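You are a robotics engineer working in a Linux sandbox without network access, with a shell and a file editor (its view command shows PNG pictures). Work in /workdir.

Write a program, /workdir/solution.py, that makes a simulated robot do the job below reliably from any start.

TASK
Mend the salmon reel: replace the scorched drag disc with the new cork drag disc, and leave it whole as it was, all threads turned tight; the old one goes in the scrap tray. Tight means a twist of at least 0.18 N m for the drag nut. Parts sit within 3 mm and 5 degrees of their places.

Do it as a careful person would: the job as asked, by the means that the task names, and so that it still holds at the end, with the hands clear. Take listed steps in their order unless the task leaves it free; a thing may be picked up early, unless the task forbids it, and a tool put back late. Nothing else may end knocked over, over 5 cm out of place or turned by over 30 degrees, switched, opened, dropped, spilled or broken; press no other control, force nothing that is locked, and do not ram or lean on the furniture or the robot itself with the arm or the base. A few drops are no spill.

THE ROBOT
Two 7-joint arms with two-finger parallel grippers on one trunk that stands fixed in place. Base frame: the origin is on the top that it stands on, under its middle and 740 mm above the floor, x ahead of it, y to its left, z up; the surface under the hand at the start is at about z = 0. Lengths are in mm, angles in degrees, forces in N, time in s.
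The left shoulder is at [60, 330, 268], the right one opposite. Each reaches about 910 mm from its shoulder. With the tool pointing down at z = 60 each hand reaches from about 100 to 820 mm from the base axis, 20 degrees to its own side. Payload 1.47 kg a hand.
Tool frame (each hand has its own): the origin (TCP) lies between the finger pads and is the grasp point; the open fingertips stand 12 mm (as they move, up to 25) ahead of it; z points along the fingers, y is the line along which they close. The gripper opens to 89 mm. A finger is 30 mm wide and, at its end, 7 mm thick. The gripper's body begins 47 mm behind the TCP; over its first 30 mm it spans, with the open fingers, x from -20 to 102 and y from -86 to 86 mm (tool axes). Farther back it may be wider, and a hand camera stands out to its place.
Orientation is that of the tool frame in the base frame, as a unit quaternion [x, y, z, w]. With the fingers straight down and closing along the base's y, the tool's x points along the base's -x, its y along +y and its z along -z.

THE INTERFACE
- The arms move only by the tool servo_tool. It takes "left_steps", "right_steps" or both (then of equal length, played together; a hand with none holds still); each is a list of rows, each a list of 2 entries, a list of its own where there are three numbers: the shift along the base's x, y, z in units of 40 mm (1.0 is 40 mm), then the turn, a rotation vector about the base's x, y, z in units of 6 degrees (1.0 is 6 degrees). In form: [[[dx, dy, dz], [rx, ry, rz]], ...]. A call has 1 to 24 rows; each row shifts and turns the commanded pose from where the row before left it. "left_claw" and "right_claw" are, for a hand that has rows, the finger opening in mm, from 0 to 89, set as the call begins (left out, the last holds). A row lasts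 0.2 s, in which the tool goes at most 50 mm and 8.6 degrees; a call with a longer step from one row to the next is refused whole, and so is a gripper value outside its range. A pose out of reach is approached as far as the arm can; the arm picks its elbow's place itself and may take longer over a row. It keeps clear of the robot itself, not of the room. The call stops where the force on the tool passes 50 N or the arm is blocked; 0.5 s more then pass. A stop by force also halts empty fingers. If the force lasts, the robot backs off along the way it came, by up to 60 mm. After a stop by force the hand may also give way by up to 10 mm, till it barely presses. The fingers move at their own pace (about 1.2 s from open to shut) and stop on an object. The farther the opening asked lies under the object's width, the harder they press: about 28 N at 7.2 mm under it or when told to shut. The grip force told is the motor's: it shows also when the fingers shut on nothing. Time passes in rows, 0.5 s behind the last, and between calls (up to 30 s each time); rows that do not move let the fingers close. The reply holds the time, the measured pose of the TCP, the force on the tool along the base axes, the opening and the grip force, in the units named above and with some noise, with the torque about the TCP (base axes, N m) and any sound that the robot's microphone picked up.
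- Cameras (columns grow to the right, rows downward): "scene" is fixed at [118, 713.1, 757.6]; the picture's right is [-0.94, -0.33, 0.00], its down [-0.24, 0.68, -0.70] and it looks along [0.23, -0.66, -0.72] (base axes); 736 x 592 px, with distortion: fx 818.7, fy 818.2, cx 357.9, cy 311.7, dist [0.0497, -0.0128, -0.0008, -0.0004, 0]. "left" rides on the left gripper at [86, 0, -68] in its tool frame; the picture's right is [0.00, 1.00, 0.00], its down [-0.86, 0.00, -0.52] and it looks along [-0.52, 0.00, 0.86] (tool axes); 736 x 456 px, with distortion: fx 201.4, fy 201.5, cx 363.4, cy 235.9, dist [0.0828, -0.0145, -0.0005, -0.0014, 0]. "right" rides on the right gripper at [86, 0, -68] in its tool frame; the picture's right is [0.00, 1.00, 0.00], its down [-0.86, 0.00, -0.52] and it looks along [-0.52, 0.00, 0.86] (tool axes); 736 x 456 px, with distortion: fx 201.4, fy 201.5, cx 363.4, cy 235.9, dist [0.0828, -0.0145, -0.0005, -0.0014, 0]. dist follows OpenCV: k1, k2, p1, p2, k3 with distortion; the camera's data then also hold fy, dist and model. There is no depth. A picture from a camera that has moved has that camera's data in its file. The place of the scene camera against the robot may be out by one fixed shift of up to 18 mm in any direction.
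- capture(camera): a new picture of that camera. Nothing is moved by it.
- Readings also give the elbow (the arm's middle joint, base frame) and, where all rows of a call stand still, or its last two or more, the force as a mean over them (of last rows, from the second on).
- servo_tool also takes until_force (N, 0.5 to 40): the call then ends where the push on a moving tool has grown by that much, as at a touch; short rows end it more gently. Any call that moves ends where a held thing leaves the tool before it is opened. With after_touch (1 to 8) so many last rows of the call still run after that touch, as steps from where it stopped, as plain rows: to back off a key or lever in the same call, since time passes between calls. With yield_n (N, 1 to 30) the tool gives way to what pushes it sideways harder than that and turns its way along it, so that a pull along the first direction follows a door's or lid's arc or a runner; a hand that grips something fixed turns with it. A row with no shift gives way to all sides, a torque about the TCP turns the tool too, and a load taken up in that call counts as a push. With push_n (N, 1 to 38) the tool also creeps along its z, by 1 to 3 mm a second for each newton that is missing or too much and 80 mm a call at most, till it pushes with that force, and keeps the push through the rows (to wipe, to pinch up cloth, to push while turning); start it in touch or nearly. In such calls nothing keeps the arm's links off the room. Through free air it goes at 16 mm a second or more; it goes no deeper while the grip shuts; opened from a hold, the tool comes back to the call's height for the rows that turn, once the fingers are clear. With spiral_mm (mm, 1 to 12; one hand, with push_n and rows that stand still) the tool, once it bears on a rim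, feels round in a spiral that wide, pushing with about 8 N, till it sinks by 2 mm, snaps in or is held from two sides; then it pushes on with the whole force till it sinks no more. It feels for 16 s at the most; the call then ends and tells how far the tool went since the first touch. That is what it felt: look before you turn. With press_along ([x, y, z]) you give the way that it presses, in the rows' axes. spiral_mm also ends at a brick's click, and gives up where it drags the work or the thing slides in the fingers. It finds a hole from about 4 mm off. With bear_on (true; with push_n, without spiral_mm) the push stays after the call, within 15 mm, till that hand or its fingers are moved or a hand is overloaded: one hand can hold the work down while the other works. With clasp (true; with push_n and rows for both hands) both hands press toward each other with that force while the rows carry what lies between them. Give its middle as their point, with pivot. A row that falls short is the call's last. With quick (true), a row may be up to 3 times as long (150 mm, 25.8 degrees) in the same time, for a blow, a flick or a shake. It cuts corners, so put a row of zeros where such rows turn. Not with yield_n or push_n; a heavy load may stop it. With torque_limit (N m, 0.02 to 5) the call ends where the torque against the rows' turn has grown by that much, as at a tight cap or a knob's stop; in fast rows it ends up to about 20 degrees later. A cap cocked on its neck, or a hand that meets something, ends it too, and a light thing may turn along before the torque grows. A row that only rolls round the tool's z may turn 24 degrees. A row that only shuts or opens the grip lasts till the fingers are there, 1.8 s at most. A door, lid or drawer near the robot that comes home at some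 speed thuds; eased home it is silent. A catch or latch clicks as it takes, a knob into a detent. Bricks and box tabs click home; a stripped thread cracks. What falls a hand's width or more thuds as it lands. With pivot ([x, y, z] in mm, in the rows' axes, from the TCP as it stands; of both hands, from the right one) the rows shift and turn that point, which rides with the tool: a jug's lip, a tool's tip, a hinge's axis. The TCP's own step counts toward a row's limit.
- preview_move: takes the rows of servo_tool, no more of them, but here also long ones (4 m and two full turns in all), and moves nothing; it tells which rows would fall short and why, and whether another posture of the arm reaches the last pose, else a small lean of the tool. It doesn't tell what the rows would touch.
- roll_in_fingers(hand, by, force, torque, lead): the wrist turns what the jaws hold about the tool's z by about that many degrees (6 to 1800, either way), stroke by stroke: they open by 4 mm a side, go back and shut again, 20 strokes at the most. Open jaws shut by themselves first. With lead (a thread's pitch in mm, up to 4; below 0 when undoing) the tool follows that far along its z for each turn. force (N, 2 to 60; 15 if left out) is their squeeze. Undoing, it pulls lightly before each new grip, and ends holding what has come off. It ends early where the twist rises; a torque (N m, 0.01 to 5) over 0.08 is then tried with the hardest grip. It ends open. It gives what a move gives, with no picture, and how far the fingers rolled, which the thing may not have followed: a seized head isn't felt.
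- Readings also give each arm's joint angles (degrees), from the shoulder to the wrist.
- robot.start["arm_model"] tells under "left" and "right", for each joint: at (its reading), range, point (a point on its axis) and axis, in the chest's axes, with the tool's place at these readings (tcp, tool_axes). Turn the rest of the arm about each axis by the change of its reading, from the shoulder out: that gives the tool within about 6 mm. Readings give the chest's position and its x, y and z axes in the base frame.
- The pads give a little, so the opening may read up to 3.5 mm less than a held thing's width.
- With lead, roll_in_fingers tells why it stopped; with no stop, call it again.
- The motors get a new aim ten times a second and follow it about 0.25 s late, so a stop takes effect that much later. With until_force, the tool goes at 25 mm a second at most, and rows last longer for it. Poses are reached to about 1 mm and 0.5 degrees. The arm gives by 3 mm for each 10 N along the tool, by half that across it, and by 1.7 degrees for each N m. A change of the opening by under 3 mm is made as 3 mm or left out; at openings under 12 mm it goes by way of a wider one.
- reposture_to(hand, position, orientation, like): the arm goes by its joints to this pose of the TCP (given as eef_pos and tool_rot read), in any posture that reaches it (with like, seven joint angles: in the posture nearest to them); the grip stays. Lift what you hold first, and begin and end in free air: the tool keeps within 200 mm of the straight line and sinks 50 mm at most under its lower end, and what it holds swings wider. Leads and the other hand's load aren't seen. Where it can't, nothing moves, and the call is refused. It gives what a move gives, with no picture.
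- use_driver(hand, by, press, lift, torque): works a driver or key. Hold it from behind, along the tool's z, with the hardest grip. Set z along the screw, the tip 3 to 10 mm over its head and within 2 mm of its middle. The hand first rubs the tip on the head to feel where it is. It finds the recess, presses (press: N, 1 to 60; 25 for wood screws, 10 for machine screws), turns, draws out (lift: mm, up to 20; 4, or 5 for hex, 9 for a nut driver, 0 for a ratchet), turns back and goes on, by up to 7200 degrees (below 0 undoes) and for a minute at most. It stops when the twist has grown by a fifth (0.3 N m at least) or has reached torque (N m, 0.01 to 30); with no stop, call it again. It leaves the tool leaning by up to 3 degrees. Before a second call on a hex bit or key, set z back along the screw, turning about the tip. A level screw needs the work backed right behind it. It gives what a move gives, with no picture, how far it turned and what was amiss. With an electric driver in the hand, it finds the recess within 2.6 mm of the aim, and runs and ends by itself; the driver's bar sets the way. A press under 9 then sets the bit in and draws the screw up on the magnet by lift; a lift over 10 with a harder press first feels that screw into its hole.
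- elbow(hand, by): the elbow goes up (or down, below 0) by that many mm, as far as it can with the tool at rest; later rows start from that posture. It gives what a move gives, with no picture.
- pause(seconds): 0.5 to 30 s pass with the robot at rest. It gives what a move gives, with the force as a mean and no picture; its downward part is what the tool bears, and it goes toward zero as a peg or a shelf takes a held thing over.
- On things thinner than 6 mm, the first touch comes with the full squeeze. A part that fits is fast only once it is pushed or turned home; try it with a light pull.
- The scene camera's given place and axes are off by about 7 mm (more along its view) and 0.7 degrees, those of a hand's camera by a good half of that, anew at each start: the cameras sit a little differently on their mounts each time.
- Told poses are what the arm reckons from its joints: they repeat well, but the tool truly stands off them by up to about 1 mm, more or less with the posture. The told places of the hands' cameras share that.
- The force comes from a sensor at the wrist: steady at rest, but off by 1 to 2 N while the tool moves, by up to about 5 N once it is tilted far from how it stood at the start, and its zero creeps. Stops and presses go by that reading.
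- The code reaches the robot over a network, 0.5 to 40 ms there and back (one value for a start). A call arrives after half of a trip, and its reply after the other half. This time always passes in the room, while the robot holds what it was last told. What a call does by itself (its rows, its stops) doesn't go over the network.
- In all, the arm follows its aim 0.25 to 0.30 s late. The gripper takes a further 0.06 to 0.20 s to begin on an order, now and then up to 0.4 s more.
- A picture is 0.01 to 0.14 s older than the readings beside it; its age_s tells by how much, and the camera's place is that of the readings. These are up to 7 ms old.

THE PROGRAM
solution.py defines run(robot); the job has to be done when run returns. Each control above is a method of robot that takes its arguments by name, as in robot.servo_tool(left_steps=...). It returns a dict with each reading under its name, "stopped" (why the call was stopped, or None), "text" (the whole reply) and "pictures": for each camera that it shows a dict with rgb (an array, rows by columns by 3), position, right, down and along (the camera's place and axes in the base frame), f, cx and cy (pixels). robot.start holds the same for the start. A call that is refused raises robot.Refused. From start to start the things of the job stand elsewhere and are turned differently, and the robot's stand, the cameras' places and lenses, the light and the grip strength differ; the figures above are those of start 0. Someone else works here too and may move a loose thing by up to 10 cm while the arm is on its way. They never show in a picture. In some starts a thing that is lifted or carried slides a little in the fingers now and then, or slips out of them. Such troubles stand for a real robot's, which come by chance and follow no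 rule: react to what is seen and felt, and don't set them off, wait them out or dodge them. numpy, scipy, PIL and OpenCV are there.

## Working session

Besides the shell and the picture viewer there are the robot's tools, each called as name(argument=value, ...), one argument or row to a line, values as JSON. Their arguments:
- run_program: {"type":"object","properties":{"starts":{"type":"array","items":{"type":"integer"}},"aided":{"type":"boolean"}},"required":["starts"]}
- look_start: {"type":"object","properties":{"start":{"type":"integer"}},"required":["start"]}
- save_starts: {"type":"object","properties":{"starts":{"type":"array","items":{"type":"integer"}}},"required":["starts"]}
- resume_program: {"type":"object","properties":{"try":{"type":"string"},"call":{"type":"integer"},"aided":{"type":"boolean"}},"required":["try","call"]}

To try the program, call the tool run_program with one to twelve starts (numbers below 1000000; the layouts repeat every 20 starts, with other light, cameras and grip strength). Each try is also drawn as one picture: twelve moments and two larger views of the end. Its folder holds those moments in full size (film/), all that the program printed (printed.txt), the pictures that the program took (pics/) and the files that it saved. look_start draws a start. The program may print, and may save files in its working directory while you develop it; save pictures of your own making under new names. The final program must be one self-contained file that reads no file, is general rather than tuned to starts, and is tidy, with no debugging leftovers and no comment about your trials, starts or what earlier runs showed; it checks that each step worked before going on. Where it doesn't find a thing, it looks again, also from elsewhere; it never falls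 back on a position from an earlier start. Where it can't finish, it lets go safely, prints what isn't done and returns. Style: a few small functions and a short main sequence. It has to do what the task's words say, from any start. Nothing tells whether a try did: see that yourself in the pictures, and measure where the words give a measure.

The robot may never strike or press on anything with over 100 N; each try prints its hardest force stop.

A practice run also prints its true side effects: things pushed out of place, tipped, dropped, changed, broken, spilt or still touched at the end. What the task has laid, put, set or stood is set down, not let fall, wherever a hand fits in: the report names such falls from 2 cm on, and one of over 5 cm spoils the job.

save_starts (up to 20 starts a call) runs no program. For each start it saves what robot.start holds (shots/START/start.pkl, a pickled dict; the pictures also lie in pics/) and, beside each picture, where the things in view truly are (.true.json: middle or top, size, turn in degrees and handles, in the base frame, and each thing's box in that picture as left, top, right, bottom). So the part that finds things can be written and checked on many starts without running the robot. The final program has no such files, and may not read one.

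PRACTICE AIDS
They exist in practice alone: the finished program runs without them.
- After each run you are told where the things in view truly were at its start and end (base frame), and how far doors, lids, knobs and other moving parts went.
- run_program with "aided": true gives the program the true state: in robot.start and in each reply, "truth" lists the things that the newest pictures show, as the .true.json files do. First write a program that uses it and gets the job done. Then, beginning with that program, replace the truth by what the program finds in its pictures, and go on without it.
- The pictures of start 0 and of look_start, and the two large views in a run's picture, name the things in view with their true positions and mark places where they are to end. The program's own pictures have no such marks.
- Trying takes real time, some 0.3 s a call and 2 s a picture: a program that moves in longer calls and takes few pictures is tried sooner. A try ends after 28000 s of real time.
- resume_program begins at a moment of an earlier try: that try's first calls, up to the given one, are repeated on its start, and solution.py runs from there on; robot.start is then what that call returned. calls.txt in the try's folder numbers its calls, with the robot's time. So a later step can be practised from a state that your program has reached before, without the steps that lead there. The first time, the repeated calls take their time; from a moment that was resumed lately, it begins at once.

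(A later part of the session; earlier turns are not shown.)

View /workdir/start0/pics/000_scene.png

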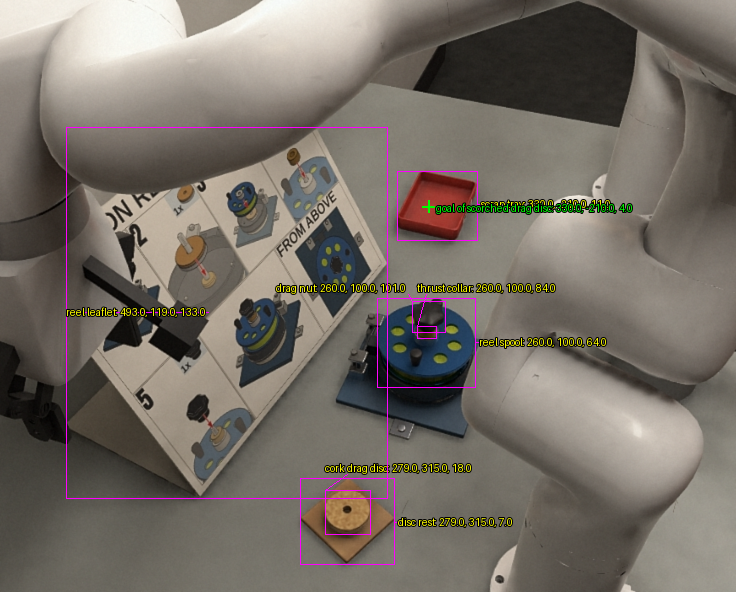

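```bash
cd /workdir && cat dev/lay.py; python3 dev/lay.py; ls runs/018_start15 | head -120; cat shots/0/pics/*scene*.true.json | head -150
```

```text
import json,glob,pickle,numpy as np
for s in range(20):
    T={}
    for f in glob.glob(f'shots/{s}/pics/*.true.json'):
        for t in json.load(open(f))['things']: T[t['name']]=t
    st=pickle.load(open(f'shots/{s}/start.pkl','rb'))
    g=lambda n:(T[n]['centre'][:2],T[n]['yaw']) if n in T else None
    print(s,'reel',g('reel spool'),'cork',g('cork drag disc'),'rest',g('disc rest'),'tray',g('scrap tray'),'leaf',g('reel leaflet'),'L',np.round(st['left_eef_pos']),'R',np.round(st['right_eef_pos']))
print(T)
0 reel ([260.0, 100.0], -90.0) cork ([279.0, 315.0], -116.0) rest ([279.0, 315.0], -116.0) tray ([330.0, -210.0], -90.0) leaf ([493.0, 119.0], -100.0) L [442. 423. 294.] R [386. -67. 366.]
1 reel ([260.0, 100.0], -90.0) cork ([180.0, 285.0], -66.0) rest ([180.0, 285.0], -66.0) tray ([330.0, -210.0], -90.0) leaf ([538.0, 12.0], -102.0) L [395. 313. 320.] R [384. -76. 389.]
2 reel ([210.0, 50.0], -90.0) cork ([187.0, 292.0], -107.0) rest ([187.0, 292.0], -107.0) tray ([280.0, -260.0], -90.0) leaf ([487.0, 59.0], -90.0) L [387. 252. 290.] R [386. -69. 346.]
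3 reel ([260.0, 0.0], -90.0) cork ([114.0, 107.0], -89.0) rest None tray ([330.0, -310.0], -90.0) leaf ([582.0, -9.0], -78.0) L [381.  92. 372.] R [ 392. -246.  307.]
4 reel ([160.0, -50.0], -90.0) cork ([118.0, 171.0], -122.0) rest None tray ([230.0, -360.0], -90.0) leaf ([446.0, -10.0], -81.0) L [462.  25. 320.] R [ 438. -449.  302.]
5 reel ([210.0, 50.0], -90.0) cork ([97.0, 211.0], -59.0) rest ([97.0, 211.0], -59.0) tray ([280.0, -260.0], -90.0) leaf ([520.0, 152.0], -95.0) L [353. 169. 363.] R [ 376. -110.  331.]
6 reel ([160.0, 50.0], -90.0) cork ([193.0, 204.0], -87.0) rest ([193.0, 204.0], -87.0) tray ([230.0, -260.0], -90.0) leaf ([485.0, -56.0], -99.0) L [400. 232. 291.] R [ 370. -127.  372.]
7 reel ([210.0, 0.0], -90.0) cork ([65.0, 188.0], -60.0) rest None tray ([280.0, -310.0], -90.0) leaf ([512.0, 48.0], -106.0) L [376. 110. 344.] R [ 399. -234.  339.]
8 reel ([210.0, -50.0], -90.0) cork ([231.0, 158.0], -78.0) rest ([231.0, 158.0], -78.0) tray ([280.0, -360.0], -90.0) leaf ([477.0, 56.0], -81.0) L [462.  24. 320.] R [ 260. -677.  294.]
9 reel ([260.0, 0.0], -90.0) cork ([190.0, 267.0], -60.0) rest ([190.0, 267.0], -60.0) tray ([330.0, -310.0], -90.0) leaf ([541.0, 2.0], -83.0) L [378. 103. 290.] R [ 362. -151.  390.]
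10 reel ([160.0, 150.0], -90.0) cork ([215.0, 408.0], -114.0) rest ([215.0, 408.0], -114.0) tray ([230.0, -160.0], -90.0) leaf ([479.0, 127.0], -80.0) L [307. 428. 397.] R [515.  20. 290.]
11 reel ([160.0, 150.0], -90.0) cork ([235.0, 441.0], -104.0) rest ([235.0, 441.0], -104.0) tray ([230.0, -160.0], -90.0) leaf ([399.0, 216.0], -89.0) L [352. 365. 371.] R [390.  38. 292.]
12 reel ([260.0, 0.0], -90.0) cork ([193.0, 263.0], -87.0) rest ([193.0, 263.0], -87.0) tray ([330.0, -310.0], -90.0) leaf ([565.0, 115.0], -101.0) L [352. 171. 324.] R [ 432. -165.  300.]
13 reel ([160.0, 0.0], -90.0) cork ([78.0, 217.0], -90.0) rest None tray ([230.0, -310.0], -90.0) leaf ([485.0, -104.0], -81.0) L [382.  86. 343.] R [ 352. -172.  332.]
14 reel ([160.0, 50.0], -90.0) cork ([134.0, 201.0], -86.0) rest ([134.0, 201.0], -86.0) tray ([230.0, -260.0], -90.0) leaf ([450.0, 134.0], -110.0) L [411. 268. 337.] R [384. -80. 387.]
15 reel ([260.0, 0.0], -90.0) cork ([256.0, 280.0], -113.0) rest ([256.0, 280.0], -113.0) tray ([330.0, -310.0], -90.0) leaf ([545.0, -125.0], -97.0) L [360. 155. 337.] R [ 344. -186.  357.]
16 reel ([210.0, 50.0], -90.0) cork ([216.0, 323.0], -99.0) rest ([216.0, 323.0], -99.0) tray ([280.0, -260.0], -90.0) leaf ([528.0, -38.0], -86.0) L [378. 267. 355.] R [ 377. -104.  379.]
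17 reel ([210.0, 0.0], -90.0) cork ([167.0, 272.0], -95.0) rest ([167.0, 272.0], -95.0) tray ([280.0, -310.0], -90.0) leaf ([514.0, 5.0], -103.0) L [368. 135. 366.] R [ 355. -166.  367.]
18 reel ([210.0, 0.0], -90.0) cork ([178.0, 285.0], -94.0) rest ([178.0, 285.0], -94.0) tray ([280.0, -310.0], -90.0) leaf ([431.0, 75.0], -83.0) L [357. 160. 348.] R [ 367. -138.  381.]
19 reel ([210.0, 150.0], -90.0) cork ([201.0, 325.0], -92.0) rest ([201.0, 325.0], -92.0) tray ([280.0, -160.0], -90.0) leaf ([524.0, 63.0], -88.0) L [331. 472. 393.] R [462.  29. 294.]
{'cork drag disc': {'name': 'cork drag disc', 'centre': [201.0, 325.0, 18.0], 'size': [46.0, 46.0, 9.0], 'yaw': -92.0, 'tilt': 0, 'foot_top_z': [13.0, 22.0], 'box': [259, 58, 290, 96]}, 'reel spool': {'name': 'reel spool', 'centre': [210.0, 150.0, 64.0], 'size': [112.0, 112.0, 47.0], 'yaw': -90.0, 'tilt': 0, 'foot_top_z': [41.0, 88.0], 'box': [86, 18, 195, 123]}, 'thrust collar': {'name': 'thrust collar', 'centre': [210.0, 150.0, 84.0], 'size': [22.0, 22.0, 9.0], 'yaw': -90.0, 'tilt': 0, 'foot_top_z': [80.0, 89.0], 'box': [125, 63, 141, 84]}, 'drag nut': {'name': 'drag nut', 'centre': [210.0, 150.0, 101.0], 'size': [36.0, 36.0, 23.0], 'yaw': -90.0, 'tilt': 0, 'foot_top_z': [89.0, 112.0], 'box': [90, 50, 135, 90]}, 'reel scrap': {'name': 'reel scrap', 'top': [280.0, -160.0, 4.0], 'size': [114.0, 84.0], 'yaw': -90.0}, 'reel leaflet': {'name': 'reel leaflet', 'centre': [524.0, 63.0, 133.0], 'size': [420.0, 193.0, 265.0], 'yaw': -88.0, 'tilt': 0, 'foot_top_z': [0.0, 265.0], 'box': [-14, 196, 294, 358]}, 'scrap tray': {'name': 'scrap tray', 'centre': [280.0, -160.0, 11.0], 'size': [120.0, 90.0, 22.0], 'yaw': -90.0, 'tilt': 0, 'foot_top_z': [0.0, 22.0], 'box': [-35, 93, 67, 150]}, 'disc rest': {'name': 'disc rest', 'centre': [201.0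, 325.0, 7.0], 'size': [70.0, 70.0, 13.0], 'yaw': -92.0, 'tilt': 0, 'foot_top_z': [0.0, 13.0], 'box': [251, 49, 302, 106]}}
011_l_search.pkl
015_l_search.pkl
020_l_search.pkl
026_l_search.pkl
031_l_search.pkl
036_l_search.pkl
041_l_calibrate.pkl
046_l_calibrate.pkl
050_l_calibrate.pkl
055_l_calibrate.pkl
066_r_calibrate.pkl
071_r_calibrate.pkl
075_r_calibrate.pkl
080_r_calibrate.pkl
085_r_calibrate.pkl
090_r_search.pkl
094_r_search.pkl
099_r_find_room.pkl
186_r_rise.pkl
188_r_travel.pkl
190_r_travel.pkl
193_r_travel.pkl
209_r_rise.pkl
211_r_travel.pkl
213_r_travel.pkl
215_r_travel.pkl
218_r_travel.pkl
231_l_find_room.pkl
237_l_remove_spool.pkl
249_l_travel.pkl
252_l_travel.pkl
270_l_travel.pkl
272_l_travel.pkl
275_l_travel.pkl
282_r_travel.pkl
284_r_travel.pkl
286_r_scrap_old_disc.pkl
293_r_scrap_old_disc.pkl
303_l_search.pkl
307_l_search.pkl
313_l_locate.pkl
316_l_locate.pkl
322_l_rise.pkl
324_l_rise.pkl
326_l_travel.pkl
328_l_travel.pkl
343_l_locate.pkl
346_l_locate.pkl
353_l_rise.pkl
355_l_rise.pkl
357_l_travel.pkl
359_l_travel.pkl
362_l_travel.pkl
378_r_locate.pkl
381_r_locate.pkl
387_r_rise.pkl
389_r_rise.pkl
391_r_travel.pkl
393_r_travel.pkl
395_r_travel.pkl
398_r_travel.pkl
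411_r_locate.pkl
414_r_locate.pkl
428_r_rise.pkl
430_r_rise.pkl
432_r_travel.pkl
434_r_travel.pkl
437_r_travel.pkl
calls.txt
film
film.png
pics
printed.txt
solution.py
{"time_s": 0.0, "things": [{"name": "cork drag disc", "centre": [279.0, 315.0, 18.0], "size": [46.0, 46.0, 9.0], "yaw": -116.0, "tilt": 0, "foot_top_z": [13.0, 22.0], "box": [325, 490, 370, 534]}, {"name": "reel spool", "centre": [260.0, 100.0, 64.0], "size": [112.0, 112.0, 47.0], "yaw": -90.0, "tilt": 0, "foot_top_z": [41.0, 88.0], "box": [377, 298, 475, 387]}, {"name": "thrust collar", "centre": [260.0, 100.0, 84.0], "size": [22.0, 22.0, 9.0], "yaw": -90.0, "tilt": 0, "foot_top_z": [80.0, 89.0], "box": [417, 326, 436, 338]}, {"name": "drag nut", "centre": [260.0, 100.0, 101.0], "size": [36.0, 36.0, 23.0], "yaw": -90.0, "tilt": 0, "foot_top_z": [89.0, 112.0], "box": [412, 301, 445, 332]}, {"name": "reel scrap", "top": [330.0, -210.0, 4.0], "size": [114.0, 84.0], "yaw": -90.0}, {"name": "disc rest", "centre": [279.0, 315.0, 7.0], "size": [70.0, 70.0, 13.0], "yaw": -116.0, "tilt": 0, "foot_top_z": [0.0, 13.0], "box": [300, 478, 394, 564]}, {"name": "reel leaflet", "centre": [493.0, 119.0, 133.0], "size": [420.0, 193.0, 265.0], "yaw": -100.0, "tilt": 0, "foot_top_z": [0.0, 265.0], "box": [66, 127, 387, 498]}, {"name": "scrap tray", "centre": [330.0, -210.0, 11.0], "size": [120.0, 90.0, 22.0], "yaw": -90.0, "tilt": 0, "foot_top_z": [0.0, 22.0], "box": [397, 171, 477, 240]}]}
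```

```bash
cd /workdir && ls runs/*/ | grep -v pkl | head -80; ls dev/*.png; ls runs/002_start0/pics runs/003_start0/pics | head -60; cat runs/020_start15/printed.txt | cut -c1-220 | head -120
```

```text
runs/002_start0/:
calls.txt
film
film.png
pics
printed.txt
solution.py

runs/003_start0/:
calls.txt
film
film.png
pics
printed.txt
solution.py

runs/004_start0/:
calls.txt
film
film.png
pics
printed.txt
solution.py

runs/005_start0/:
calls.txt
film
film.png
pics
printed.txt
solution.py

runs/006_start0/:
calls.txt
film
film.png
pics
printed.txt
solution.py

runs/007_start0/:
calls.txt
film
film.png
pics
printed.txt
solution.py

runs/008_start0/:
calls.txt
film
film.png
pics
printed.txt
solution.py

runs/009_start0/:
calls.txt
film
film.png
pics
printed.txt
solution.py

runs/010_start0/:
calls.txt
film
film.png
pics
printed.txt
solution.py

runs/011_start13/:
calls.txt
film
film.png
pics
printed.txt
solution.py

dev/a.png
dev/b.png
dev/sceneA.png
dev/sceneB.png
runs/002_start0/pics:
000_left.json
000_left.png
000_right.json
000_right.png
000_scene.json
000_scene.png
003_left.json
003_left.png
006_left.json
006_left.png
008_left.json
008_left.png
010_left.json
010_left.png
012_left.json
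012_left.png
015_left.json
015_left.png
018_left.json
018_left.png
021_left.json
021_left.png
025_left.json
025_left.png
027_left.json
027_left.png
029_left.json
029_left.png
032_left.json
032_left.png

runs/003_start0/pics:
000_left.json
000_left.png
000_right.json
000_right.png
000_scene.json
000_scene.png
007_right.json
007_right.png
010_right.json
010_right.png
013_right.json
013_right.png
016_right.json
016_right.png
019_right.json
019_right.png
022_right.json
022_right.png
025_right.json
025_right.png
028_right.json
028_right.png
031_right.json
031_right.png
  1   316 l move                               [261.   -0.2 168. ] e[-90.4  -0.2] f[ 0.1  0.  -1.7] t-0.02 w27.9 j[24, -14, 34, 140, 10, 52, -40] 
  2   318 l feel                               [260.9  -0.  162.9] e[-90.4  -0.2] f[-0.2  0.  -1.7] t0.0 w27.9 j[24, -13, 34, 140, 10, 51, -39] the force on the tool changed by as much
  3   319 l                                    [261.   -0.1 163. ] e[-90.4  -0.2] f[-0.1  0.1 -1.9] t0.0 w27.9 j[24, -13, 34, 140, 10, 51, -39] 
  4   320 l                                    [261.9   0.2 163. ] e[-90.4  -0.1] f[-2.7 -0.1 -1.9] t-0.01 w27.9 j[24, -13, 34, 140, 10, 52, -40] 
  5   321 l                                    [262.    0.2 163. ] e[-90.5  -0.2] f[-3.6 -0.4 -2.1] t0.0 w27.9 j[24, -13, 34, 140, 10, 52, -40] 
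  6   322 l                                    [262.4  -0.  163. ] e[-90.5  -0.1] f[-4.1 -0.1 -1.4] t0.0 w27.9 j[23, -13, 34, 140, 10, 52, -40] 
  7   323 l                                    [263.   -0.1 163.1] e[-90.5  -0.2] f[-5.4 -0.2 -1.2] t-0.01 w27.9 j[23, -13, 34, 139, 10, 52, -40] 
  8   324 l                                    [263.   -0.1 163.1] e[-90.5  -0.1] f[-5.4 -0.3 -1.2] t0.0 w27.9 j[23, -13, 34, 139, 10, 52, -40] 
  9   326 l                                    [263.4  -0.1 163.1] e[-90.6  -0.2] f[-6.  -0.3 -0.9] t-0.01 w27.9 j[23, -13, 34, 139, 10, 52, -40] 
 10   327 l                                    [263.8  -0.1 163.3] e[-90.6  -0.1] f[-6.2 -0.3 -0.3] t-0.01 w27.9 j[23, -13, 34, 139, 10, 52, -40] 
 11   328 l                                    [265.4  -0.8 164.3] e[-90.5  -0.2] f[-5.3 -0.1  1.7] t-0.01 w27.9 j[23, -12, 34, 139, 10, 52, -40] 
 12   329 l                                    [265.7  -0.8 164.3] e[-90.5  -0.2] f[-5.8 -0.2  2.2] t-0.01 w27.9 j[23, -12, 34, 139, 10, 52, -40] 
 13   330 l                                    [266.5  -1.  164.3] e[-90.6  -0.1] f[-6.5  0.2  2.6] t-0.01 w27.9 j[23, -12, 34, 139, 10, 52, -40] 
 14   332 l                                    [267.   -0.9 164.7] e[-90.5  -0.2] f[-6.3  0.   3. ] t-0.01 w27.9 j[23, -12, 34, 139, 10, 52, -40] 
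 15   333 l                                    [267.9  -1.2 164.8] e[-90.6  -0.1] f[-7.   0.   3.4] t-0.01 w28.3 j[23, -12, 34, 138, 9, 52, -40] 
 16   334 l                                    [268.7  -0.9 165. ] e[-90.5  -0.1] f[-7.6 -0.2  2.7] t-0.01 w28.3 j[23, -12, 34, 138, 9, 52, -40] 
 17   335 l                                    [270.4  -0.4 182.9] e[-90.4  -0.2] f[ 0.1  0.2 -2. ] t0.0 w28.3 j[23, -14, 33, 137, 9, 55, -40] 
 18   336 l move                               [259.4 150.5 200. ] e[-90.4  -0.2] f[ 0.1 -0.2 -1.9] t0.0 w28.3 j[24, -42, 16, 156, 12, 66, -59] 
 19 PIC 
      TRUTH cork drag disc [256. 280.  18.] yaw -113.0 tilt 0
      TRUTH reel spool [258. 150. 168.] yaw -90.0 tilt 5
      TRUTH thrust collar [ 268. -547.    5.] yaw -89.0 tilt 0
      TRUTH drag nut [ 331. -469.   12.] yaw 33.0 tilt 0
      TRUTH scorched drag disc [260.   0.  37.] yaw -94.0 tilt 0
      TRUTH disc rest [256. 280.   7.] yaw -113.0 tilt 0
      TRUTH scrap tray [ 330. -310.   11.] yaw -90.0 tilt 0
      TRUTH reel leaflet [ 545. -125.  133.] yaw -97.0 tilt 0
 20 PIC 
```

```bash
cd /workdir && sed -n '/^237 PIC/,/^294/p' runs/018_start15/printed.txt | cut -c1-200
```

```text
237 PIC remove_spool/look
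238   304 l travel/_move2/move                 [261.5   0.1 165.3] e[-90.5  -0. ] f[-0.3  0.1  0. ] t-0.02 w88.8 j[26, -13, 32, 140, 9, 52, -39] 
239   305 l lift_off/travel/lift_elbow         [261.5   0.1 165.3] e[-90.5  -0. ] f[-0.4  0.1  0. ] t-0.01 w88.8 j[26, -13, 32, 140, 9, 52, -39] 
      > left hand out of reach, approached as far as the arm can: row 1
240   305 l travel/_move2/move                 [259.8  -0.1 165.3] e[-90.5  -0. ] f[0. 0. 0.] t-0.01 w88.8 j[26, -13, 32, 140, 9, 52, -39] 
241   307 l take/_move2/move                   [261.5   0.2 120.8] e[-90.5  -0.2] f[ 0.  -0.2 -0.1] t-0.02 w44.1 j[25, -8, 33, 143, 6, 43, -37] 
242   309 l lift_off/take/feel                 [260.1   0.9  96.1] e[-90.5  -0.2] f[ 0.1 -0.5 -0.1] t-0.01 w44.1 j[25, -4, 34, 145, 4, 38, -34] 
243   310 l take/_move2/move                   [261.1   0.4  96.1] e[-90.5  -0.2] f[0.1 0.  0.1] t-0.02 w44.1 j[25, -4, 34, 145, 3, 38, -34] 
244   311 l take/close_on/grip                 [260.9   0.4  95.9] e[-90.5  -0.1] f[-0.7 -0.1  0.3] t-0.03 w27.9 j[25, -4, 34, 145, 4, 38, -34] 
245   315 l remove_spool/lift_off/feel         [260.9  -0.2 169.8] e[-90.5  -0.2] f[ 0.1  0.  -2.1] t-0.02 w27.9 j[24, -14, 34, 139, 10, 53, -40] 
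246   317 l rise/_move2/move                   [261.1  -0.2 389.7] e[-90.5  -0.1] f[ 0.   0.2 -2.1] t-0.02 w27.9 j[24, -19, 28, 107, 9, 90, -40] 
247   318 l remove_spool/travel                [260.7  -0.5 390.2] e[-14.8   0.1] f[-0.1 -0.3 -2. ] t-0.02 w27.9 j[9, -22, 39, 107, 14, 91, 31] 
248   319 l travel/_move2/move                 [350.5  50.4 389.8] e[ 0.3 -0.2] f[-0.2 -0.1 -2. ] t-0.01 w27.9 j[2, -17, 34, 104, 10, 90, 35] 
249 PIC remove_spool/travel/_move2 HELD spool off [-0.8  0.2  0.4] tilt 0 w 27.9
      TRUTH reel spool [350.  50. 358.] yaw 1.0 tilt 0
250   320 l remove_spool/travel/lift_elbow     [349.8  50.  389. ] e[ 0.2 -0.2] f[-0.1 -0.2 -2. ] t-0.01 w27.9 j[2, -17, 34, 105, 10, 90, 35] 
      > left hand out of reach, approached as far as the arm can: row 1
251   321 l travel/_move2/move                 [350.   50.2 390.2] e[0.2 0.3] f[-0.5  0.1 -2. ] t-0.01 w27.9 j[2, -16, 34, 104, 9, 90, 36] 
252 PIC remove_spool/travel/_move2 HELD spool off [ 0.2  0.3 -0.2] tilt 1 w 27.9
253   325 l remove_spool/_move2/move           [350.4  50.3 390. ] e[0.2 0. ] f[-0.1 -0.7 -2.6] t0.0 w27.9 j[18, -31, -8, 153, 93, 78, -33] 
254   325 r rise/_move2/move                   [ 319.4 -420.5  390.2] e[-0.1  0.2] f[-0.4 -0.7  0. ] t-0.02 w34.0 j[-40, -39, 13, 122, 8, 96, -30] 
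255   327 r travel/_move2/move                 [ 333.2 -292.1  390.1] e[ 3.1 -0.1] f[-0.5 -0.7 -0.1] t0.0 w34.0 j[-36, -44, 26, 122, 17, 98, -18] 
256   328 r remove_spool/travel/lift_elbow     [ 333.3 -292.3  390. ] e[ 3.1 -0.1] f[-0.4 -0.6  0. ] t-0.01 w34.0 j[-14, -39, 14, 123, 8, 95, -6] 
      > right hand out of reach, approached as far as the arm can: row 1
257   330 r travel/_move2/move                 [ 350.4 -129.1  390.7] e[0.2 0.1] f[-0.6 -0.6  0.1] t-0.01 w34.0 j[-12, -29, 33, 112, 15, 93, 18] 
258   331 r remove_spool/travel/lift_elbow     [ 350.3 -129.6  390.6] e[0.3 0. ] f[-0.6 -0.6  0.2] t0.0 w34.0 j[-2, -26, 26, 112, 11, 92, 22] 
      > right hand out of reach, approached as far as the arm can: row 1
259   331 r travel/_move2/move                 [ 349.4 -130.4  388.9] e[-0.3  0.1] f[-0.4 -0.6 -0.1] t0.0 w34.0 j[-2, -27, 26, 113, 11, 92, 23] 
260   335 r remove_spool/_move2/move           [ 350.2 -130.6  389.8] e[-0.3 -0.2] f[-2.4  1.2  0.5] t-0.38 w34.0 j[12, -32, -19, 153, 80, 89, -32] 
261   336 r remove_spool/_move2/move           [349.9 -42.6 390.4] e[-0.1 -0.1] f[-2.6  0.8  0.5] t-0.41 w60.1 j[19, -30, -7, 152, 94, 78, -33] 
262   339 r remove_spool/feel                  [352.  -24.8 389.7] e[-0.1 -0.1] f[-2.9  0.8  0.5] t-0.42 w60.1 j[20, -29, -5, 151, 97, 76, -34] the force on the tool changed by as much
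263   340 r remove_spool/_move2/move           [351.4 -27.3 389.9] e[-0.1 -0.1] f[-2.5  1.1  0.7] t-0.39 w60.1 j[20, -29, -5, 152, 97, 76, -34] 
264   341 r remove_spool/close_on/grip         [351.4 -27.4 389.9] e[-0.1 -0.1] f[-2.5  0.9  0.7] t-0.39 w46.0 j[20, -29, -5, 152, 97, 76, -34] 
265   344 r remove_spool/feel                  [351.4 -42.6 390.1] e[-0.1 -0.1] f[-2.7  1.3  0.7] t-0.41 w46.0 j[19, -30, -7, 152, 94, 78, -34] 
266   345 r remove_spool/_move2/move           [ 350.8 -153.1  390.1] e[-0.1 -0.1] f[-2.8  0.8  0.5] t-0.43 w46.0 j[10, -31, -22, 152, 76, 92, -32] 
267   349 r remove_spool/_move2/move           [ 351.5 -152.5  390.6] e[0.1 0. ] f[-0.4 -0.1 -0.3] t0.0 w46.0 j[0, -28, 22, 114, 10, 92, 20] 
268   352 l remove_spool/_move2/move           [350.9  51.6 389.9] e[ 0.2 -0. ] f[-0.2  0.2 -1.6] t-0.01 w27.9 j[4, -16, 32, 104, 8, 90, 36] 
269   354 l travel/_move2/move                 [338.2 291.1 389.4] e[-56.5   0.1] f[ 0.2 -0.2 -2.2] t-0.01 w27.9 j[12, -36, -2, 122, -2, 94, -47] 
270 PIC put_aside/travel/_move2 HELD spool off [-0.   0.1 -0. ] tilt 1 w 27.9
      TRUTH reel spool [338. 291. 358.] yaw -56.0 tilt 1
271   356 l travel/_move2/move                 [331.1 470.6 390.7] e[-89.7  -0.1] f[ 0.3 -0.1 -1.3] t-0.01 w27.9 j[16, -38, -27, 118, -16, 96, -98] 
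272 PIC put_aside/travel/_move2 HELD spool off [0.4 0.9 0.3] tilt 0 w 27.9
      TRUTH reel spool [330. 470. 359.] yaw -89.0 tilt 0
273   357 l put_aside/travel/lift_elbow        [330.8 469.9 390. ] e[-90.   -0.1] f[ 0.2 -0.3 -1.7] t0.0 w27.9 j[-16, -32, -8, 119, -4, 93, -112] 
      > left hand out of reach, approached as far as the arm can: row 1
274   359 l travel/_move2/move                 [329.8 470.7 165. ] e[-90.   -0.1] f[-0.3 -0.1 -1.4] t-0.01 w27.9 j[-16, -29, -11, 154, -7, 54, -112] 
275 PIC put_aside/travel/_move2 HELD spool off [ 0.5 -0.2 -0.4] tilt 0 w 27.9
      TRUTH reel spool [330. 470. 134.] yaw -90.0 tilt 0
276   360 l set_down/_move2/move               [330.8 470.9 105.4] e[-90.   -0.1] f[ 0.   0.  -2.2] t-0.01 w27.9 j[-15, -21, -13, 160, -7, 41, -112] 
277   366 l put_aside/set_down/feel            [330.5 470.8  60.2] e[-89.8  -0.1] f[ 0.  -0.1 -1.7] t-0.02 w27.9 j[-14, -12, -14, 162, -6, 30, -113] 
278   367 l put_aside/set_down/feel            [330.8 471.1  55.1] e[-89.8  -0.1] f[-0.2 -0.2 -1.5] t-0.01 w27.9 j[-14, -11, -14, 162, -6, 29, -114] the force on the tool changed by as much
279   368 l set_down/let_go/grip               [330.9 471.1  55.2] e[-89.8  -0.1] f[0.2 0.  0.3] t-0.01 w39.7 j[-14, -11, -14, 162, -6, 29, -114] 
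280   369 l rise/_move2/move                   [330.4 471.2 163.8] e[-89.8  -0. ] f[ 0.2  0.4 -0.3] t-0.01 w39.7 j[-15, -29, -12, 155, -7, 54, -111] 
281   372 r travel/_move2/move                 [ 329.6 -311.5  390.3] e[90.1  0.1] f[-0.4 -0.4  0. ] t-0.01 w46.0 j[19, -39, -9, 123, -6, 95, -79] 
282 PIC scrap_old_disc/travel/_move2 HELD scorched disc off [-1.4  0.2 -1.3] tilt 180 w 46.0
      TRUTH reel spool [331. 471.  24.] yaw -90.0 tilt 0
      TRUTH scorched drag disc [ 330. -313.  371.] yaw 89.0 tilt 180
283   374 r travel/_move2/move                 [ 330.7 -310.8  200.2] e[89.8 -0. ] f[-0.4 -0.8 -0.3] t0.0 w46.0 j[18, -41, -12, 156, -9, 65, -78] 
284 PIC scrap_old_disc/travel/_move2 HELD scorched disc off [-1.2 -0.9 -1.4] tilt 180 w 46.0
      TRUTH scorched drag disc [ 330. -312.  181.] yaw 89.0 tilt 180
285   375 r scrap_old_disc/look                [ 330.5 -310.7  200.4] e[89.8  0.1] f[-0.5 -0.7  0.1] t-0.01 w46.0 j[18, -41, -12, 156, -9, 65, -78] 
286 PIC scrap_old_disc/look HELD scorched disc off [-1.2 -0.7 -1.2] tilt 180 w 46.0
287   376 r set_down/_move2/move               [ 331.2 -311.    79.4] e[89.8  0.2] f[-0.3 -0.3 -0.4] t0.02 w46.0 j[18, -24, -16, 167, -11, 36, -78] 
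288   382 r scrap_old_disc/set_down/feel       [ 331.1 -311.3   33.8] e[89.8  0.1] f[-0.4 -0.4  0.1] t0.0 w46.0 j[19, -12, -18, 169, -10, 23, -79] 
289   383 r scrap_old_disc/set_down/feel       [ 331.2 -311.4   27.6] e[89.8  0.2] f[ 0.  -0.8  0.2] t0.0 w46.0 j[20, -11, -18, 169, -9, 22, -80] the force on the tool changed by as much
290   385 r set_down/let_go/grip               [ 331.4 -311.3   27.5] e[89.8  0.1] f[-0.3 -0.6  0.2] t0.0 w51.2 j[20, -11, -18, 169, -9, 21, -80] 
291   386 r rise/_move2/move                   [ 331.3 -311.8  165.1] e[89.8  0.1] f[-0.2 -0.5  0. ] t-0.01 w51.2 j[18, -38, -14, 160, -10, 58, -78] 
292   387 r scrap_old_disc/look                [ 331.6 -311.8  165.1] e[89.8  0.1] f[-0.3 -0.6  0. ] t0.0 w51.2 j[18, -38, -14, 160, -10, 58, -78] 
293 PIC scrap_old_disc/look
      TRUTH scorched drag disc [ 331. -313.    9.] yaw 89.0 tilt 180
294   389 r rise/_move2/move                   [ 330.5 -310.9  370.1] e[90.   0.1] f[ 0.  -0.4  0.4] t0.0 w51.2 j[20, -40, -10, 127, -6, 92, -78] 
```

```bash
cd /workdir && for s in 11 4 7 15 8 19; do echo "=== $s"; grep -E "HELD|left the tool|thud|Stopped|mended|slide_on" runs/018_start$s/printed.txt | cut -c1-170 | sed -E 's/ j\[.*\]//' ; done
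```

```text
=== 11
165 PIC unscrew/rise/_move2 HELD drag nut off [-0.2 -0.6  0.1] tilt 1 w 34.7
167 PIC put_aside/travel/_move2 HELD drag nut off [-1.4 -1.   4.2] tilt 0 w 34.7
169 PIC put_aside/travel/_move2 HELD drag nut off [-1.5 -0.1  3.3] tilt 0 w 34.7
171 PIC put_aside/travel/_move2 HELD drag nut off [-1.5 -0.4  3.8] tilt 0 w 34.7
186 PIC lift_off/rise/_move2 HELD thrust collar off [-0.4  0.7 -0.6] tilt 0 w 22.0
188 PIC put_aside/travel/_move2 HELD thrust collar off [-0.3  0.4 -0.2] tilt 0 w 22.0
191 PIC put_aside/travel/_move2 HELD thrust collar off [ 0.3  0.4 -0.1] tilt 0 w 22.0
193 PIC put_aside/travel/_move2 HELD thrust collar off [ 0.2 -0.2 -0.1] tilt 0 w 22.0
222 PIC remove_spool/travel/_move2 HELD spool off [-0.4 -0.4 -0.4] tilt 0 w 27.9
225 PIC remove_spool/travel/_move2 HELD spool off [-0.6 -0.8  0.3] tilt 0 w 27.9
242 PIC put_aside/travel/_move2 HELD spool off [-0.1  0.2 -0.3] tilt 0 w 27.9
244 PIC put_aside/travel/_move2 HELD spool off [-0.2 -1.1 -0.5] tilt 0 w 27.9
247 PIC put_aside/travel/_move2 HELD spool off [ 0.3 -1.1 -0.2] tilt 1 w 27.9
250 PIC put_aside/travel/_move2 HELD spool off [-0.  -0.3 -0.1] tilt 0 w 27.9
258 PIC scrap_old_disc/travel/_move2 HELD scorched disc off [-1.7  0.  -0.6] tilt 179 w 45.6
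260 PIC scrap_old_disc/travel/_move2 HELD scorched disc off [-1.2 -0.2 -0.8] tilt 179 w 45.6
262 PIC scrap_old_disc/look HELD scorched disc off [-1.6 -0.6 -0.8] tilt 179 w 45.6
314   413 l slide_on/_move2/move               [158.5 149.  132.2] e[-90.    0.1] f[ 0.1 -0.1 -0.5] t0.0 w44.3 
315   414 l slide_on/_move2/move               [159.2 150.3 130.9] e[-90.    0.1] f[ 0.3 -0.3 -0.8] t0.0 w44.3 
316   415 l new/slide_on/feel                  [159.6 149.4 125.7] e[-90.    0.1] f[ 0.3 -0.2 -0.4] t-0.01 w44.3 the force on the tool ch
317   421 l fit/new/slide_on                   [160.4 150.   57.1] e[-89.7   0.2] f[0.1 0.  0. ] t-0.01 w44.3 it sank and bears again, or
   == slide_on ('cork disc', np.True_, array([1.4, 0.7, 0.9]))
352   455 l slide_on/_move2/move               [160.  149.8 162.8] e[-89.9   0. ] f[ 0.4 -0.3 -2.4] t0.0 w27.9 
353   456 l slide_on/_move2/move               [160.  149.8 161.4] e[-89.9   0. ] f[ 0.3 -0.5 -2.2] t0.0 w27.9 
354   461 l new/slide_on/feel                  [160.1 149.5 113.6] e[-89.9   0. ] f[ 0.4 -0.5 -2.2] t-0.01 w27.9 
355   464 l new/slide_on/feel                  [160.  149.1  95.2] e[-89.9   0. ] f[ 0.3 -0.5 -2. ] t0.0 w27.9 the force on the tool chan
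   == slide_on ('spool', np.True_, array([-0.1, -0.4,  0. ]))
377   492 r rise/_move2/move                   [ 349.  -228.   168.4] e[90.3 -0.2] f[-1.  -0.2  0.2] t-0.01 w9.6 the held thing left the 
      > heard: thud
Stopped: the right hand does not get to [ 349. -228.  175.]. Not done: put back the thrust collar; screw the drag nut tight.
=== 4
162 PIC unscrew/rise/_move2 HELD drag nut off [0.4 0.2 0.7] tilt 0 w 35.6
164 PIC put_aside/travel/_move2 HELD drag nut off [0.  0.3 0.5] tilt 0 w 35.6
167 PIC put_aside/travel/_move2 HELD drag nut off [-0.4 -0.2  0.4] tilt 0 w 35.6
170 PIC put_aside/travel/_move2 HELD drag nut off [-0.4 -0.5 -0.5] tilt 0 w 35.6
173 PIC put_aside/travel/_move2 HELD drag nut off [ 0.2 -0.1  0.7] tilt 0 w 35.6
191 PIC lift_off/rise/_move2 HELD thrust collar off [-0.4 -0.3 -0.6] tilt 0 w 22.0
193 PIC put_aside/travel/_move2 HELD thrust collar off [ 0.  -0.  -0.8] tilt 0 w 22.0
195 PIC put_aside/travel/_move2 HELD thrust collar off [-0.4 -0.3  0.1] tilt 0 w 22.0
198 PIC put_aside/travel/_move2 HELD thrust collar off [-0.3 -0.2 -0.5] tilt 0 w 22.0
201 PIC put_aside/travel/_move2 HELD thrust collar off [ 0.1 -0.5  0.1] tilt 1 w 22.0
231 PIC remove_spool/travel/_move2 HELD spool off [ 0.3 -0.5 -0.2] tilt 0 w 28.1
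233 PIC remove_spool/travel/_move2 HELD spool off [ 0.5 -0.4 -0.2] tilt 0 w 28.1
250 PIC put_aside/travel/_move2 HELD spool off [ 1.2 -0.6 -0.6] tilt 0 w 28.1
252 PIC put_aside/travel/_move2 HELD spool off [ 0.6 -0.9  0.2] tilt 0 w 28.1
255 PIC put_aside/travel/_move2 HELD spool off [-0.2 -0.4  0. ] tilt 0 w 28.1
262 PIC scrap_old_disc/travel/_move2 HELD scorched disc off [ 1.5  0.3 -1.3] tilt 170 w 46.0
264 PIC scrap_old_disc/travel/_move2 HELD scorched disc off [ 1.3  0.5 -1.8] tilt 170 w 46.0
266 PIC scrap_old_disc/look HELD scorched disc off [ 1.3  0.5 -1.3] tilt 170 w 46.0
Stopped: the cork disc cannot be picked up. Not done: fit the cork disc; put back the spool; clear the way; put back the thrust collar; screw the drag nut tight.
=== 7
174 PIC unscrew/rise/_move2 HELD drag nut off [ 0.1  0.5 -0.7] tilt 2 w 35.3
176 PIC put_aside/travel/_move2 HELD drag nut off [-0.3  0.7 -0.4] tilt 2 w 35.3
178 PIC put_aside/travel/_move2 HELD drag nut off [-0.6  0.5  0.1] tilt 2 w 34.9
180 PIC put_aside/travel/_move2 HELD drag nut off [ 0.2  1.  -0.5] tilt 3 w 34.9
183 PIC put_aside/travel/_move2 HELD drag nut off [ 0.2  0.4 -0.5] tilt 2 w 34.9
201 PIC lift_off/rise/_move2 HELD thrust collar off [-0.2 -0.6 -0.5] tilt 0 w 22.0
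203 PIC put_aside/travel/_move2 HELD thrust collar off [ 0.1 -0.9 -0. ] tilt 1 w 22.0
205 PIC put_aside/travel/_move2 HELD thrust collar off [ 0.6 -0.5 -0.7] tilt 0 w 22.0
207 PIC put_aside/travel/_move2 HELD thrust collar off [-0.4 -0.1  0. ] tilt 0 w 22.0
210 PIC put_aside/travel/_move2 HELD thrust collar off [ 0.2 -0.4 -0.5] tilt 0 w 22.0
241 PIC remove_spool/travel/_move2 HELD spool off [ 0.3 -0.1 -0.2] tilt 0 w 28.1
244 PIC remove_spool/travel/_move2 HELD spool off [ 0.7  0.8 -0.2] tilt 0 w 28.1
262 PIC put_aside/travel/_move2 HELD spool off [ 0.4 -0.   2.7] tilt 1 w 28.1
264 PIC put_aside/travel/_move2 HELD spool off [-0.1  0.3  3.3] tilt 0 w 28.1
267 PIC put_aside/travel/_move2 HELD spool off [0.2 0.6 2.4] tilt 0 w 28.1
274 PIC scrap_old_disc/travel/_move2 HELD scorched disc off [ 1.3  0.1 -1.2] tilt 180 w 45.7
276 PIC scrap_old_disc/travel/_move2 HELD scorched disc off [ 1.3  0.3 -1.8] tilt 180 w 45.7
278 PIC scrap_old_disc/look HELD scorched disc off [ 1.3  0.3 -1.3] tilt 180 w 45.7
314 PIC fetch/rise/_move2 HELD cork disc off [-1.2  0.4 -0.3] tilt 0 w 46.1
316 PIC travel/rise/_move2 HELD cork disc off [-1.   0.6 -0.1] tilt 0 w 46.1
318 PIC fit/travel/_move2 HELD cork disc off [ 0.4 -0.1  0. ] tilt 0 w 45.4
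321 PIC fit/travel/_move2 HELD cork disc off [ 0.1 -0.1  0.3] tilt 1 w 45.4
322   415 l slide_on/_move2/move               [210.2  -5.9 132.4] e[-90.4  17.3] f[-0.3 -0.1 -0.1] t-0.02 w45.4 
323   416 l slide_on/_move2/move               [210.1  -5.8 131.1] e[-90.4  17.3] f[-0.4  0.  -0.3] t-0.02 w45.4 
324   418 l new/slide_on/feel                  [209.6  -6.8 111.8] e[-90.2  17.3] f[-0.2  0.1  0.6] t-0.01 w45.4 the force on the tool chan
325   425 l fit/new/slide_on                   [210.3  -6.2  54.8] e[-89.4  17.7] f[-0.6 -0.6  0.7] t-0.01 w44.6 it sank and bears again,
   == slide_on ('cork disc', np.True_, array([ 0.1,  0.1, -1.1]))
Stopped: the spool cannot be picked up. Not done: put back the spool; clear the way; put back the thrust collar; screw the drag nut tight.
=== 15
186 PIC unscrew/rise/_move2 HELD drag nut off [-0.9  0.1  0.6] tilt 0 w 35.7
188 PIC put_aside/travel/_move2 HELD drag nut off [-0.3 -0.2  0.2] tilt 0 w 35.7
190 PIC put_aside/travel/_move2 HELD drag nut off [-0.2  0.2 -0. ] tilt 0 w 35.7
193 PIC put_aside/travel/_move2 HELD drag nut off [ 0.1 -0.3 -0. ] tilt 1 w 35.7
209 PIC lift_off/rise/_move2 HELD thrust collar off [-0.1  0.6 -0.4] tilt 0 w 22.1
211 PIC put_aside/travel/_move2 HELD thrust collar off [0.2 0.2 0.1] tilt 0 w 22.1
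213 PIC put_aside/travel/_move2 HELD thrust collar off [0.1 0.2 0.1] tilt 0 w 22.1
215 PIC put_aside/travel/_move2 HELD thrust collar off [0.8 0.2 0.1] tilt 0 w 22.1
218 PIC put_aside/travel/_move2 HELD thrust collar off [-0.1 -0.9  0.5] tilt 0 w 22.1
249 PIC remove_spool/travel/_move2 HELD spool off [-0.8  0.2  0.4] tilt 0 w 27.9
252 PIC remove_spool/travel/_move2 HELD spool off [ 0.2  0.3 -0.2] tilt 1 w 27.9
270 PIC put_aside/travel/_move2 HELD spool off [-0.   0.1 -0. ] tilt 1 w 27.9
272 PIC put_aside/travel/_move2 HELD spool off [0.4 0.9 0.3] tilt 0 w 27.9
275 PIC put_aside/travel/_move2 HELD spool off [ 0.5 -0.2 -0.4] tilt 0 w 27.9
282 PIC scrap_old_disc/travel/_move2 HELD scorched disc off [-1.4  0.2 -1.3] tilt 180 w 46.0
284 PIC scrap_old_disc/travel/_move2 HELD scorched disc off [-1.2 -0.9 -1.4] tilt 180 w 46.0
286 PIC scrap_old_disc/look HELD scorched disc off [-1.2 -0.7 -1.2] tilt 180 w 46.0
322 PIC fetch/rise/_move2 HELD cork disc off [-0.7 -0.5 -0.4] tilt 0 w 45.6
324 PIC travel/rise/_move2 HELD cork disc off [-1.1  0.2 -0.2] tilt 0 w 45.6
326 PIC fit/travel/_move2 HELD cork disc off [-0.8 -0.3 -0.3] tilt 0 w 45.6
328 PIC fit/travel/_move2 HELD cork disc off [-0.7  0.3 -0.5] tilt 0 w 45.6
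329   426 l slide_on/_move2/move               [261.3   0.4 134. ] e[-89.8  -0.4] f[ 0.  -0.2 -0.1] t-0.02 w45.6 
330   427 l slide_on/_move2/move               [260.6  -0.1 132. ] e[-89.9  -0.3] f[ 0.2 -0.2  0. ] t-0.02 w45.6 
331   431 l new/slide_on/feel                  [260.4  -0.2 101.1] e[-89.9  -0.3] f[ 0.3 -1.6 -0.7] t-0.01 w45.6 the force on the tool ch
332   451 l fit/new/slide_on                   [260.1  -1.   54.4] e[-89.8  -0.4] f[ 2.1 -2.9  5.3] t-0.01 w44.3 
   == slide_on ('cork disc', np.True_, array([-0.7, -1.4, -2.4]))
353 PIC fetch/rise/_move2 HELD spool off [ 0.2  0.1 -0.5] tilt 0 w 27.9
355 PIC travel/rise/_move2 HELD spool off [ 0.8 -0.5  0. ] tilt 0 w 27.9
357 PIC fit/travel/_move2 HELD spool off [ 1.1 -0.4  0. ] tilt 0 w 27.9
359 PIC fit/travel/_move2 HELD spool off [ 0.1  0.  -0.4] tilt 0 w 27.9
362 PIC fit/travel/_move2 HELD spool off [-0.1  0.4  0.3] tilt 0 w 27.9
363   481 l slide_on/_move2/move               [261.1   0.4 164.2] e[-89.9  -0.4] f[ 0.2 -0.1 -1.7] t0.0 w27.9 
364   482 l slide_on/_move2/move               [261.1  -0.7 160.9] e[-89.9  -0.4] f[-0.2 -0.1 -2.2] t0.0 w27.9 
365   485 l new/slide_on/feel                  [260.7  -0.5 142.4] e[-89.9  -0.4] f[ 0.1 -0.4 -1.6] t-0.02 w27.9 the force on the tool cha
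366   489 l fit/new/slide_on                   [260.8   0.4  95.2] e[-89.9  -0.4] f[ 0.2 -0.6 -2.1] t-0.01 w27.9 it sank and bears again, o
   == slide_on ('spool', np.True_, array([-0.4,  0.4, -0.1]))
387 PIC fetch/rise/_move2 HELD thrust collar off [-0.7 -0.3  0.2] tilt 0 w 22.1
389 PIC travel/rise/_move2 HELD thrust collar off [-0.5 -0.1 -0.1] tilt 0 w 22.1
391 PIC fit/travel/_move2 HELD thrust collar off [-0.2 -0.7  0.5] tilt 1 w 22.1
393 PIC fit/travel/_move2 HELD thrust collar off [-0.1 -0.6  0.4] tilt 0 w 22.1
395 PIC fit/travel/_move2 HELD thrust collar off [-0.5 -0.5 -0.5] tilt 0 w 22.1
398 PIC fit/travel/_move2 HELD thrust collar off [-0.2 -0.2 -0.5] tilt 0 w 22.1
399   525 r slide_on/_move2/move               [259.9  -0.4 135.1] e[90.2 -0.3] f[-0.5 -0.5 -0.7] t0.0 w22.1 
400   526 r slide_on/_move2/move               [260.   -0.3 134.3] e[90.1 -0.4] f[-0.1 -0.7 -0.2] t0.0 w22.1 
401   529 r new/slide_on/feel                  [260.2  -0.1 114.4] e[90.1 -0.4] f[-0.2 -0.4 -0.2] t0.0 w22.1 the force on the tool changed
402   546 r fit/new/slide_on                   [259.9   1.2 105.1] e[89.   0.5] f[-0.5 -0.9  0.8] t-0.01 w22.1 it sank and bears again, or i
   == slide_on ('thrust collar', np.True_, array([-0.1,  1. , -1.5]))
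428 PIC fetch/rise/_move2 HELD drag nut off [ 0.5 -0.8  0.2] tilt 0 w 35.9
430 PIC travel/rise/_move2 HELD drag nut off [0.7 0.  0.6] tilt 0 w 35.9
432 PIC fit/travel/_move2 HELD drag nut off [ 0.5 -0.1 -0.1] tilt 0 w 35.9
434 PIC fit/travel/_move2 HELD drag nut off [ 0.  -0.4 -0.3] tilt 0 w 35.9
437 PIC fit/travel/_move2 HELD drag nut off [ 0.1 -0.3  0.4] tilt 0 w 35.9
438   583 r slide_on/_move2/move               [259.8  -0.1 142.4] e[83.9  0.1] f[-0.1 -0.6 -0.1] t0.0 w35.9 
439   584 r slide_on/_move2/move               [260.1  -0.1 139.6] e[83.8  0.2] f[ 0.1 -0.5  0. ] t0.0 w35.9 
440   586 r new/slide_on/feel                  [259.8  -0.4 129.7] e[83.8  0.2] f[ 0.2 -0.9  0.3] t0.0 w35.9 the force on the tool changed
   == slide_on ('drag nut', np.True_, array([ 0. , -0.4, -0.1]))
The reel is mended.
=== 8
156 PIC unscrew/rise/_move2 HELD drag nut off [ 0.  -0.8 -0.1] tilt 0 w 35.6
158 PIC put_aside/travel/_move2 HELD drag nut off [ 0.1 -0.3  0.2] tilt 0 w 35.6
160 PIC put_aside/travel/_move2 HELD drag nut off [-0.6 -0.1 -0.3] tilt 1 w 35.6
163 PIC put_aside/travel/_move2 HELD drag nut off [ 0.7 -0.4 -0.4] tilt 0 w 35.6
166 PIC put_aside/travel/_move2 HELD drag nut off [ 0.3 -0.8 -0.2] tilt 0 w 35.6
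183 PIC lift_off/rise/_move2 HELD thrust collar off [ 0.1  0.5 -0.4] tilt 0 w 22.1
185 PIC put_aside/travel/_move2 HELD thrust collar off [-0.2  0.4 -0.2] tilt 0 w 22.1
187 PIC put_aside/travel/_move2 HELD thrust collar off [-0.2  0.2  0.1] tilt 0 w 22.1
189 PIC put_aside/travel/_move2 HELD thrust collar off [ 0.5  0.  -0.5] tilt 0 w 22.1
192 PIC put_aside/travel/_move2 HELD thrust collar off [ 0.4  0.5 -0.1] tilt 0 w 22.1
223 PIC remove_spool/travel/_move2 HELD spool off [-0.2 -0.2 -0. ] tilt 1 w 28.0
225 PIC remove_spool/travel/_move2 HELD spool off [ 0.3 -0.7  0.3] tilt 1 w 28.0
242 PIC put_aside/travel/_move2 HELD spool off [ 0.4 -0.3 -0.3] tilt 1 w 28.0
244 PIC put_aside/travel/_move2 HELD spool off [0.  0.2 0.4] tilt 1 w 28.0
247 PIC put_aside/travel/_move2 HELD spool off [ 0.7 -0.3 -0.2] tilt 1 w 28.0
255 PIC scrap_old_disc/travel/_move2 HELD scorched disc off [2.2 0.3 0.5] tilt 179 w 45.9
257 PIC scrap_old_disc/travel/_move2 HELD scorched disc off [ 2.3 -0.5  0.2] tilt 179 w 45.9
259 PIC scrap_old_disc/look HELD scorched disc off [ 2.3 -0.5 -0.4] tilt 179 w 45.9
295 PIC fetch/rise/_move2 HELD cork disc off [ 0.4  0.  -0.4] tilt 0 w 44.8
297 PIC travel/rise/_move2 HELD cork disc off [0.3 0.7 0. ] tilt 0 w 44.8
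299 PIC fit/travel/_move2 HELD cork disc off [ 2.5 -0.1  2.1] tilt 0 w 44.5
301 PIC fit/travel/_move2 HELD cork disc off [ 3.  -0.   1.4] tilt 0 w 44.5
302   411 l slide_on/_move2/move               [209.  -49.7 134.1] e[-90.2  -0.3] f[ 0.3 -0.3 -0.1] t-0.01 w44.5 
303   412 l slide_on/_move2/move               [209.  -50.  131.5] e[-90.2  -0.2] f[-0.1 -0.3  0. ] t-0.01 w44.5 
304   413 l new/slide_on/feel                  [209.2 -50.3 126. ] e[-90.2  -0.2] f[-0.1  0.   0.5] t-0.01 w44.5 the force on the tool chang
305   422 l fit/new/slide_on                   [210.2 -47.4  57.5] e[-90.2  -0.8] f[-0.3  0.4  0.7] t-0.02 w44.5 it sank and bears again, or 
   == slide_on ('cork disc', np.True_, array([1.2, 2.4, 0.7]))
Stopped: the spool cannot be picked up. Not done: put back the spool; clear the way; put back the thrust collar; screw the drag nut tight.
=== 19
169 PIC unscrew/rise/_move2 HELD drag nut off [0.4 0.5 0.4] tilt 0 w 35.1
171 PIC put_aside/travel/_move2 HELD drag nut off [0.3 0.4 0.1] tilt 0 w 35.1
173 PIC put_aside/travel/_move2 HELD drag nut off [0.2 0.2 0.1] tilt 0 w 35.1
175 PIC put_aside/travel/_move2 HELD drag nut off [ 0.6  0.1 -0.1] tilt 0 w 35.1
191 PIC lift_off/rise/_move2 HELD thrust collar off [-0.5  0.5  0.2] tilt 0 w 22.1
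193 PIC put_aside/travel/_move2 HELD thrust collar off [0.  0.3 0.5] tilt 0 w 22.1
195 PIC put_aside/travel/_move2 HELD thrust collar off [0.1 0.2 0.1] tilt 0 w 22.1
197 PIC put_aside/travel/_move2 HELD thrust collar off [-0.7 -0.6 -0.1] tilt 0 w 22.1
226 PIC remove_spool/travel/_move2 HELD spool off [-0.8  0.2 -0.1] tilt 0 w 28.1
229 PIC remove_spool/travel/_move2 HELD spool off [-0.6 -0.1 -0.6] tilt 0 w 28.1
246 PIC put_aside/travel/_move2 HELD spool off [0.2 0.9 0.3] tilt 1 w 28.1
248 PIC put_aside/travel/_move2 HELD spool off [-0.3  1.3 -0. ] tilt 0 w 28.1
251 PIC put_aside/travel/_move2 HELD spool off [ 1.2  0.4 -0.5] tilt 0 w 28.1
253   340 l travel/_move2/move                 [281.9 620.9 269.6] e[-90.1  -0.2] f[-0.3 -0.2  0.5] t0.01 w15.6 the held thing left th
      > heard: thud
Stopped: the left hand does not get to [282. 621. 165.]. Not done: take off the spool; put the scorched disc in the tray; fit the cork disc; put back the spool; clear the
256 PIC put_aside/travel/_move2 HELD scorched disc off [-1.   0.3 -1.2] tilt 179 w 46.0
258 PIC put_aside/travel/_move2 HELD scorched disc off [ 0.1 -0.6 -0.8] tilt 179 w 46.0
```

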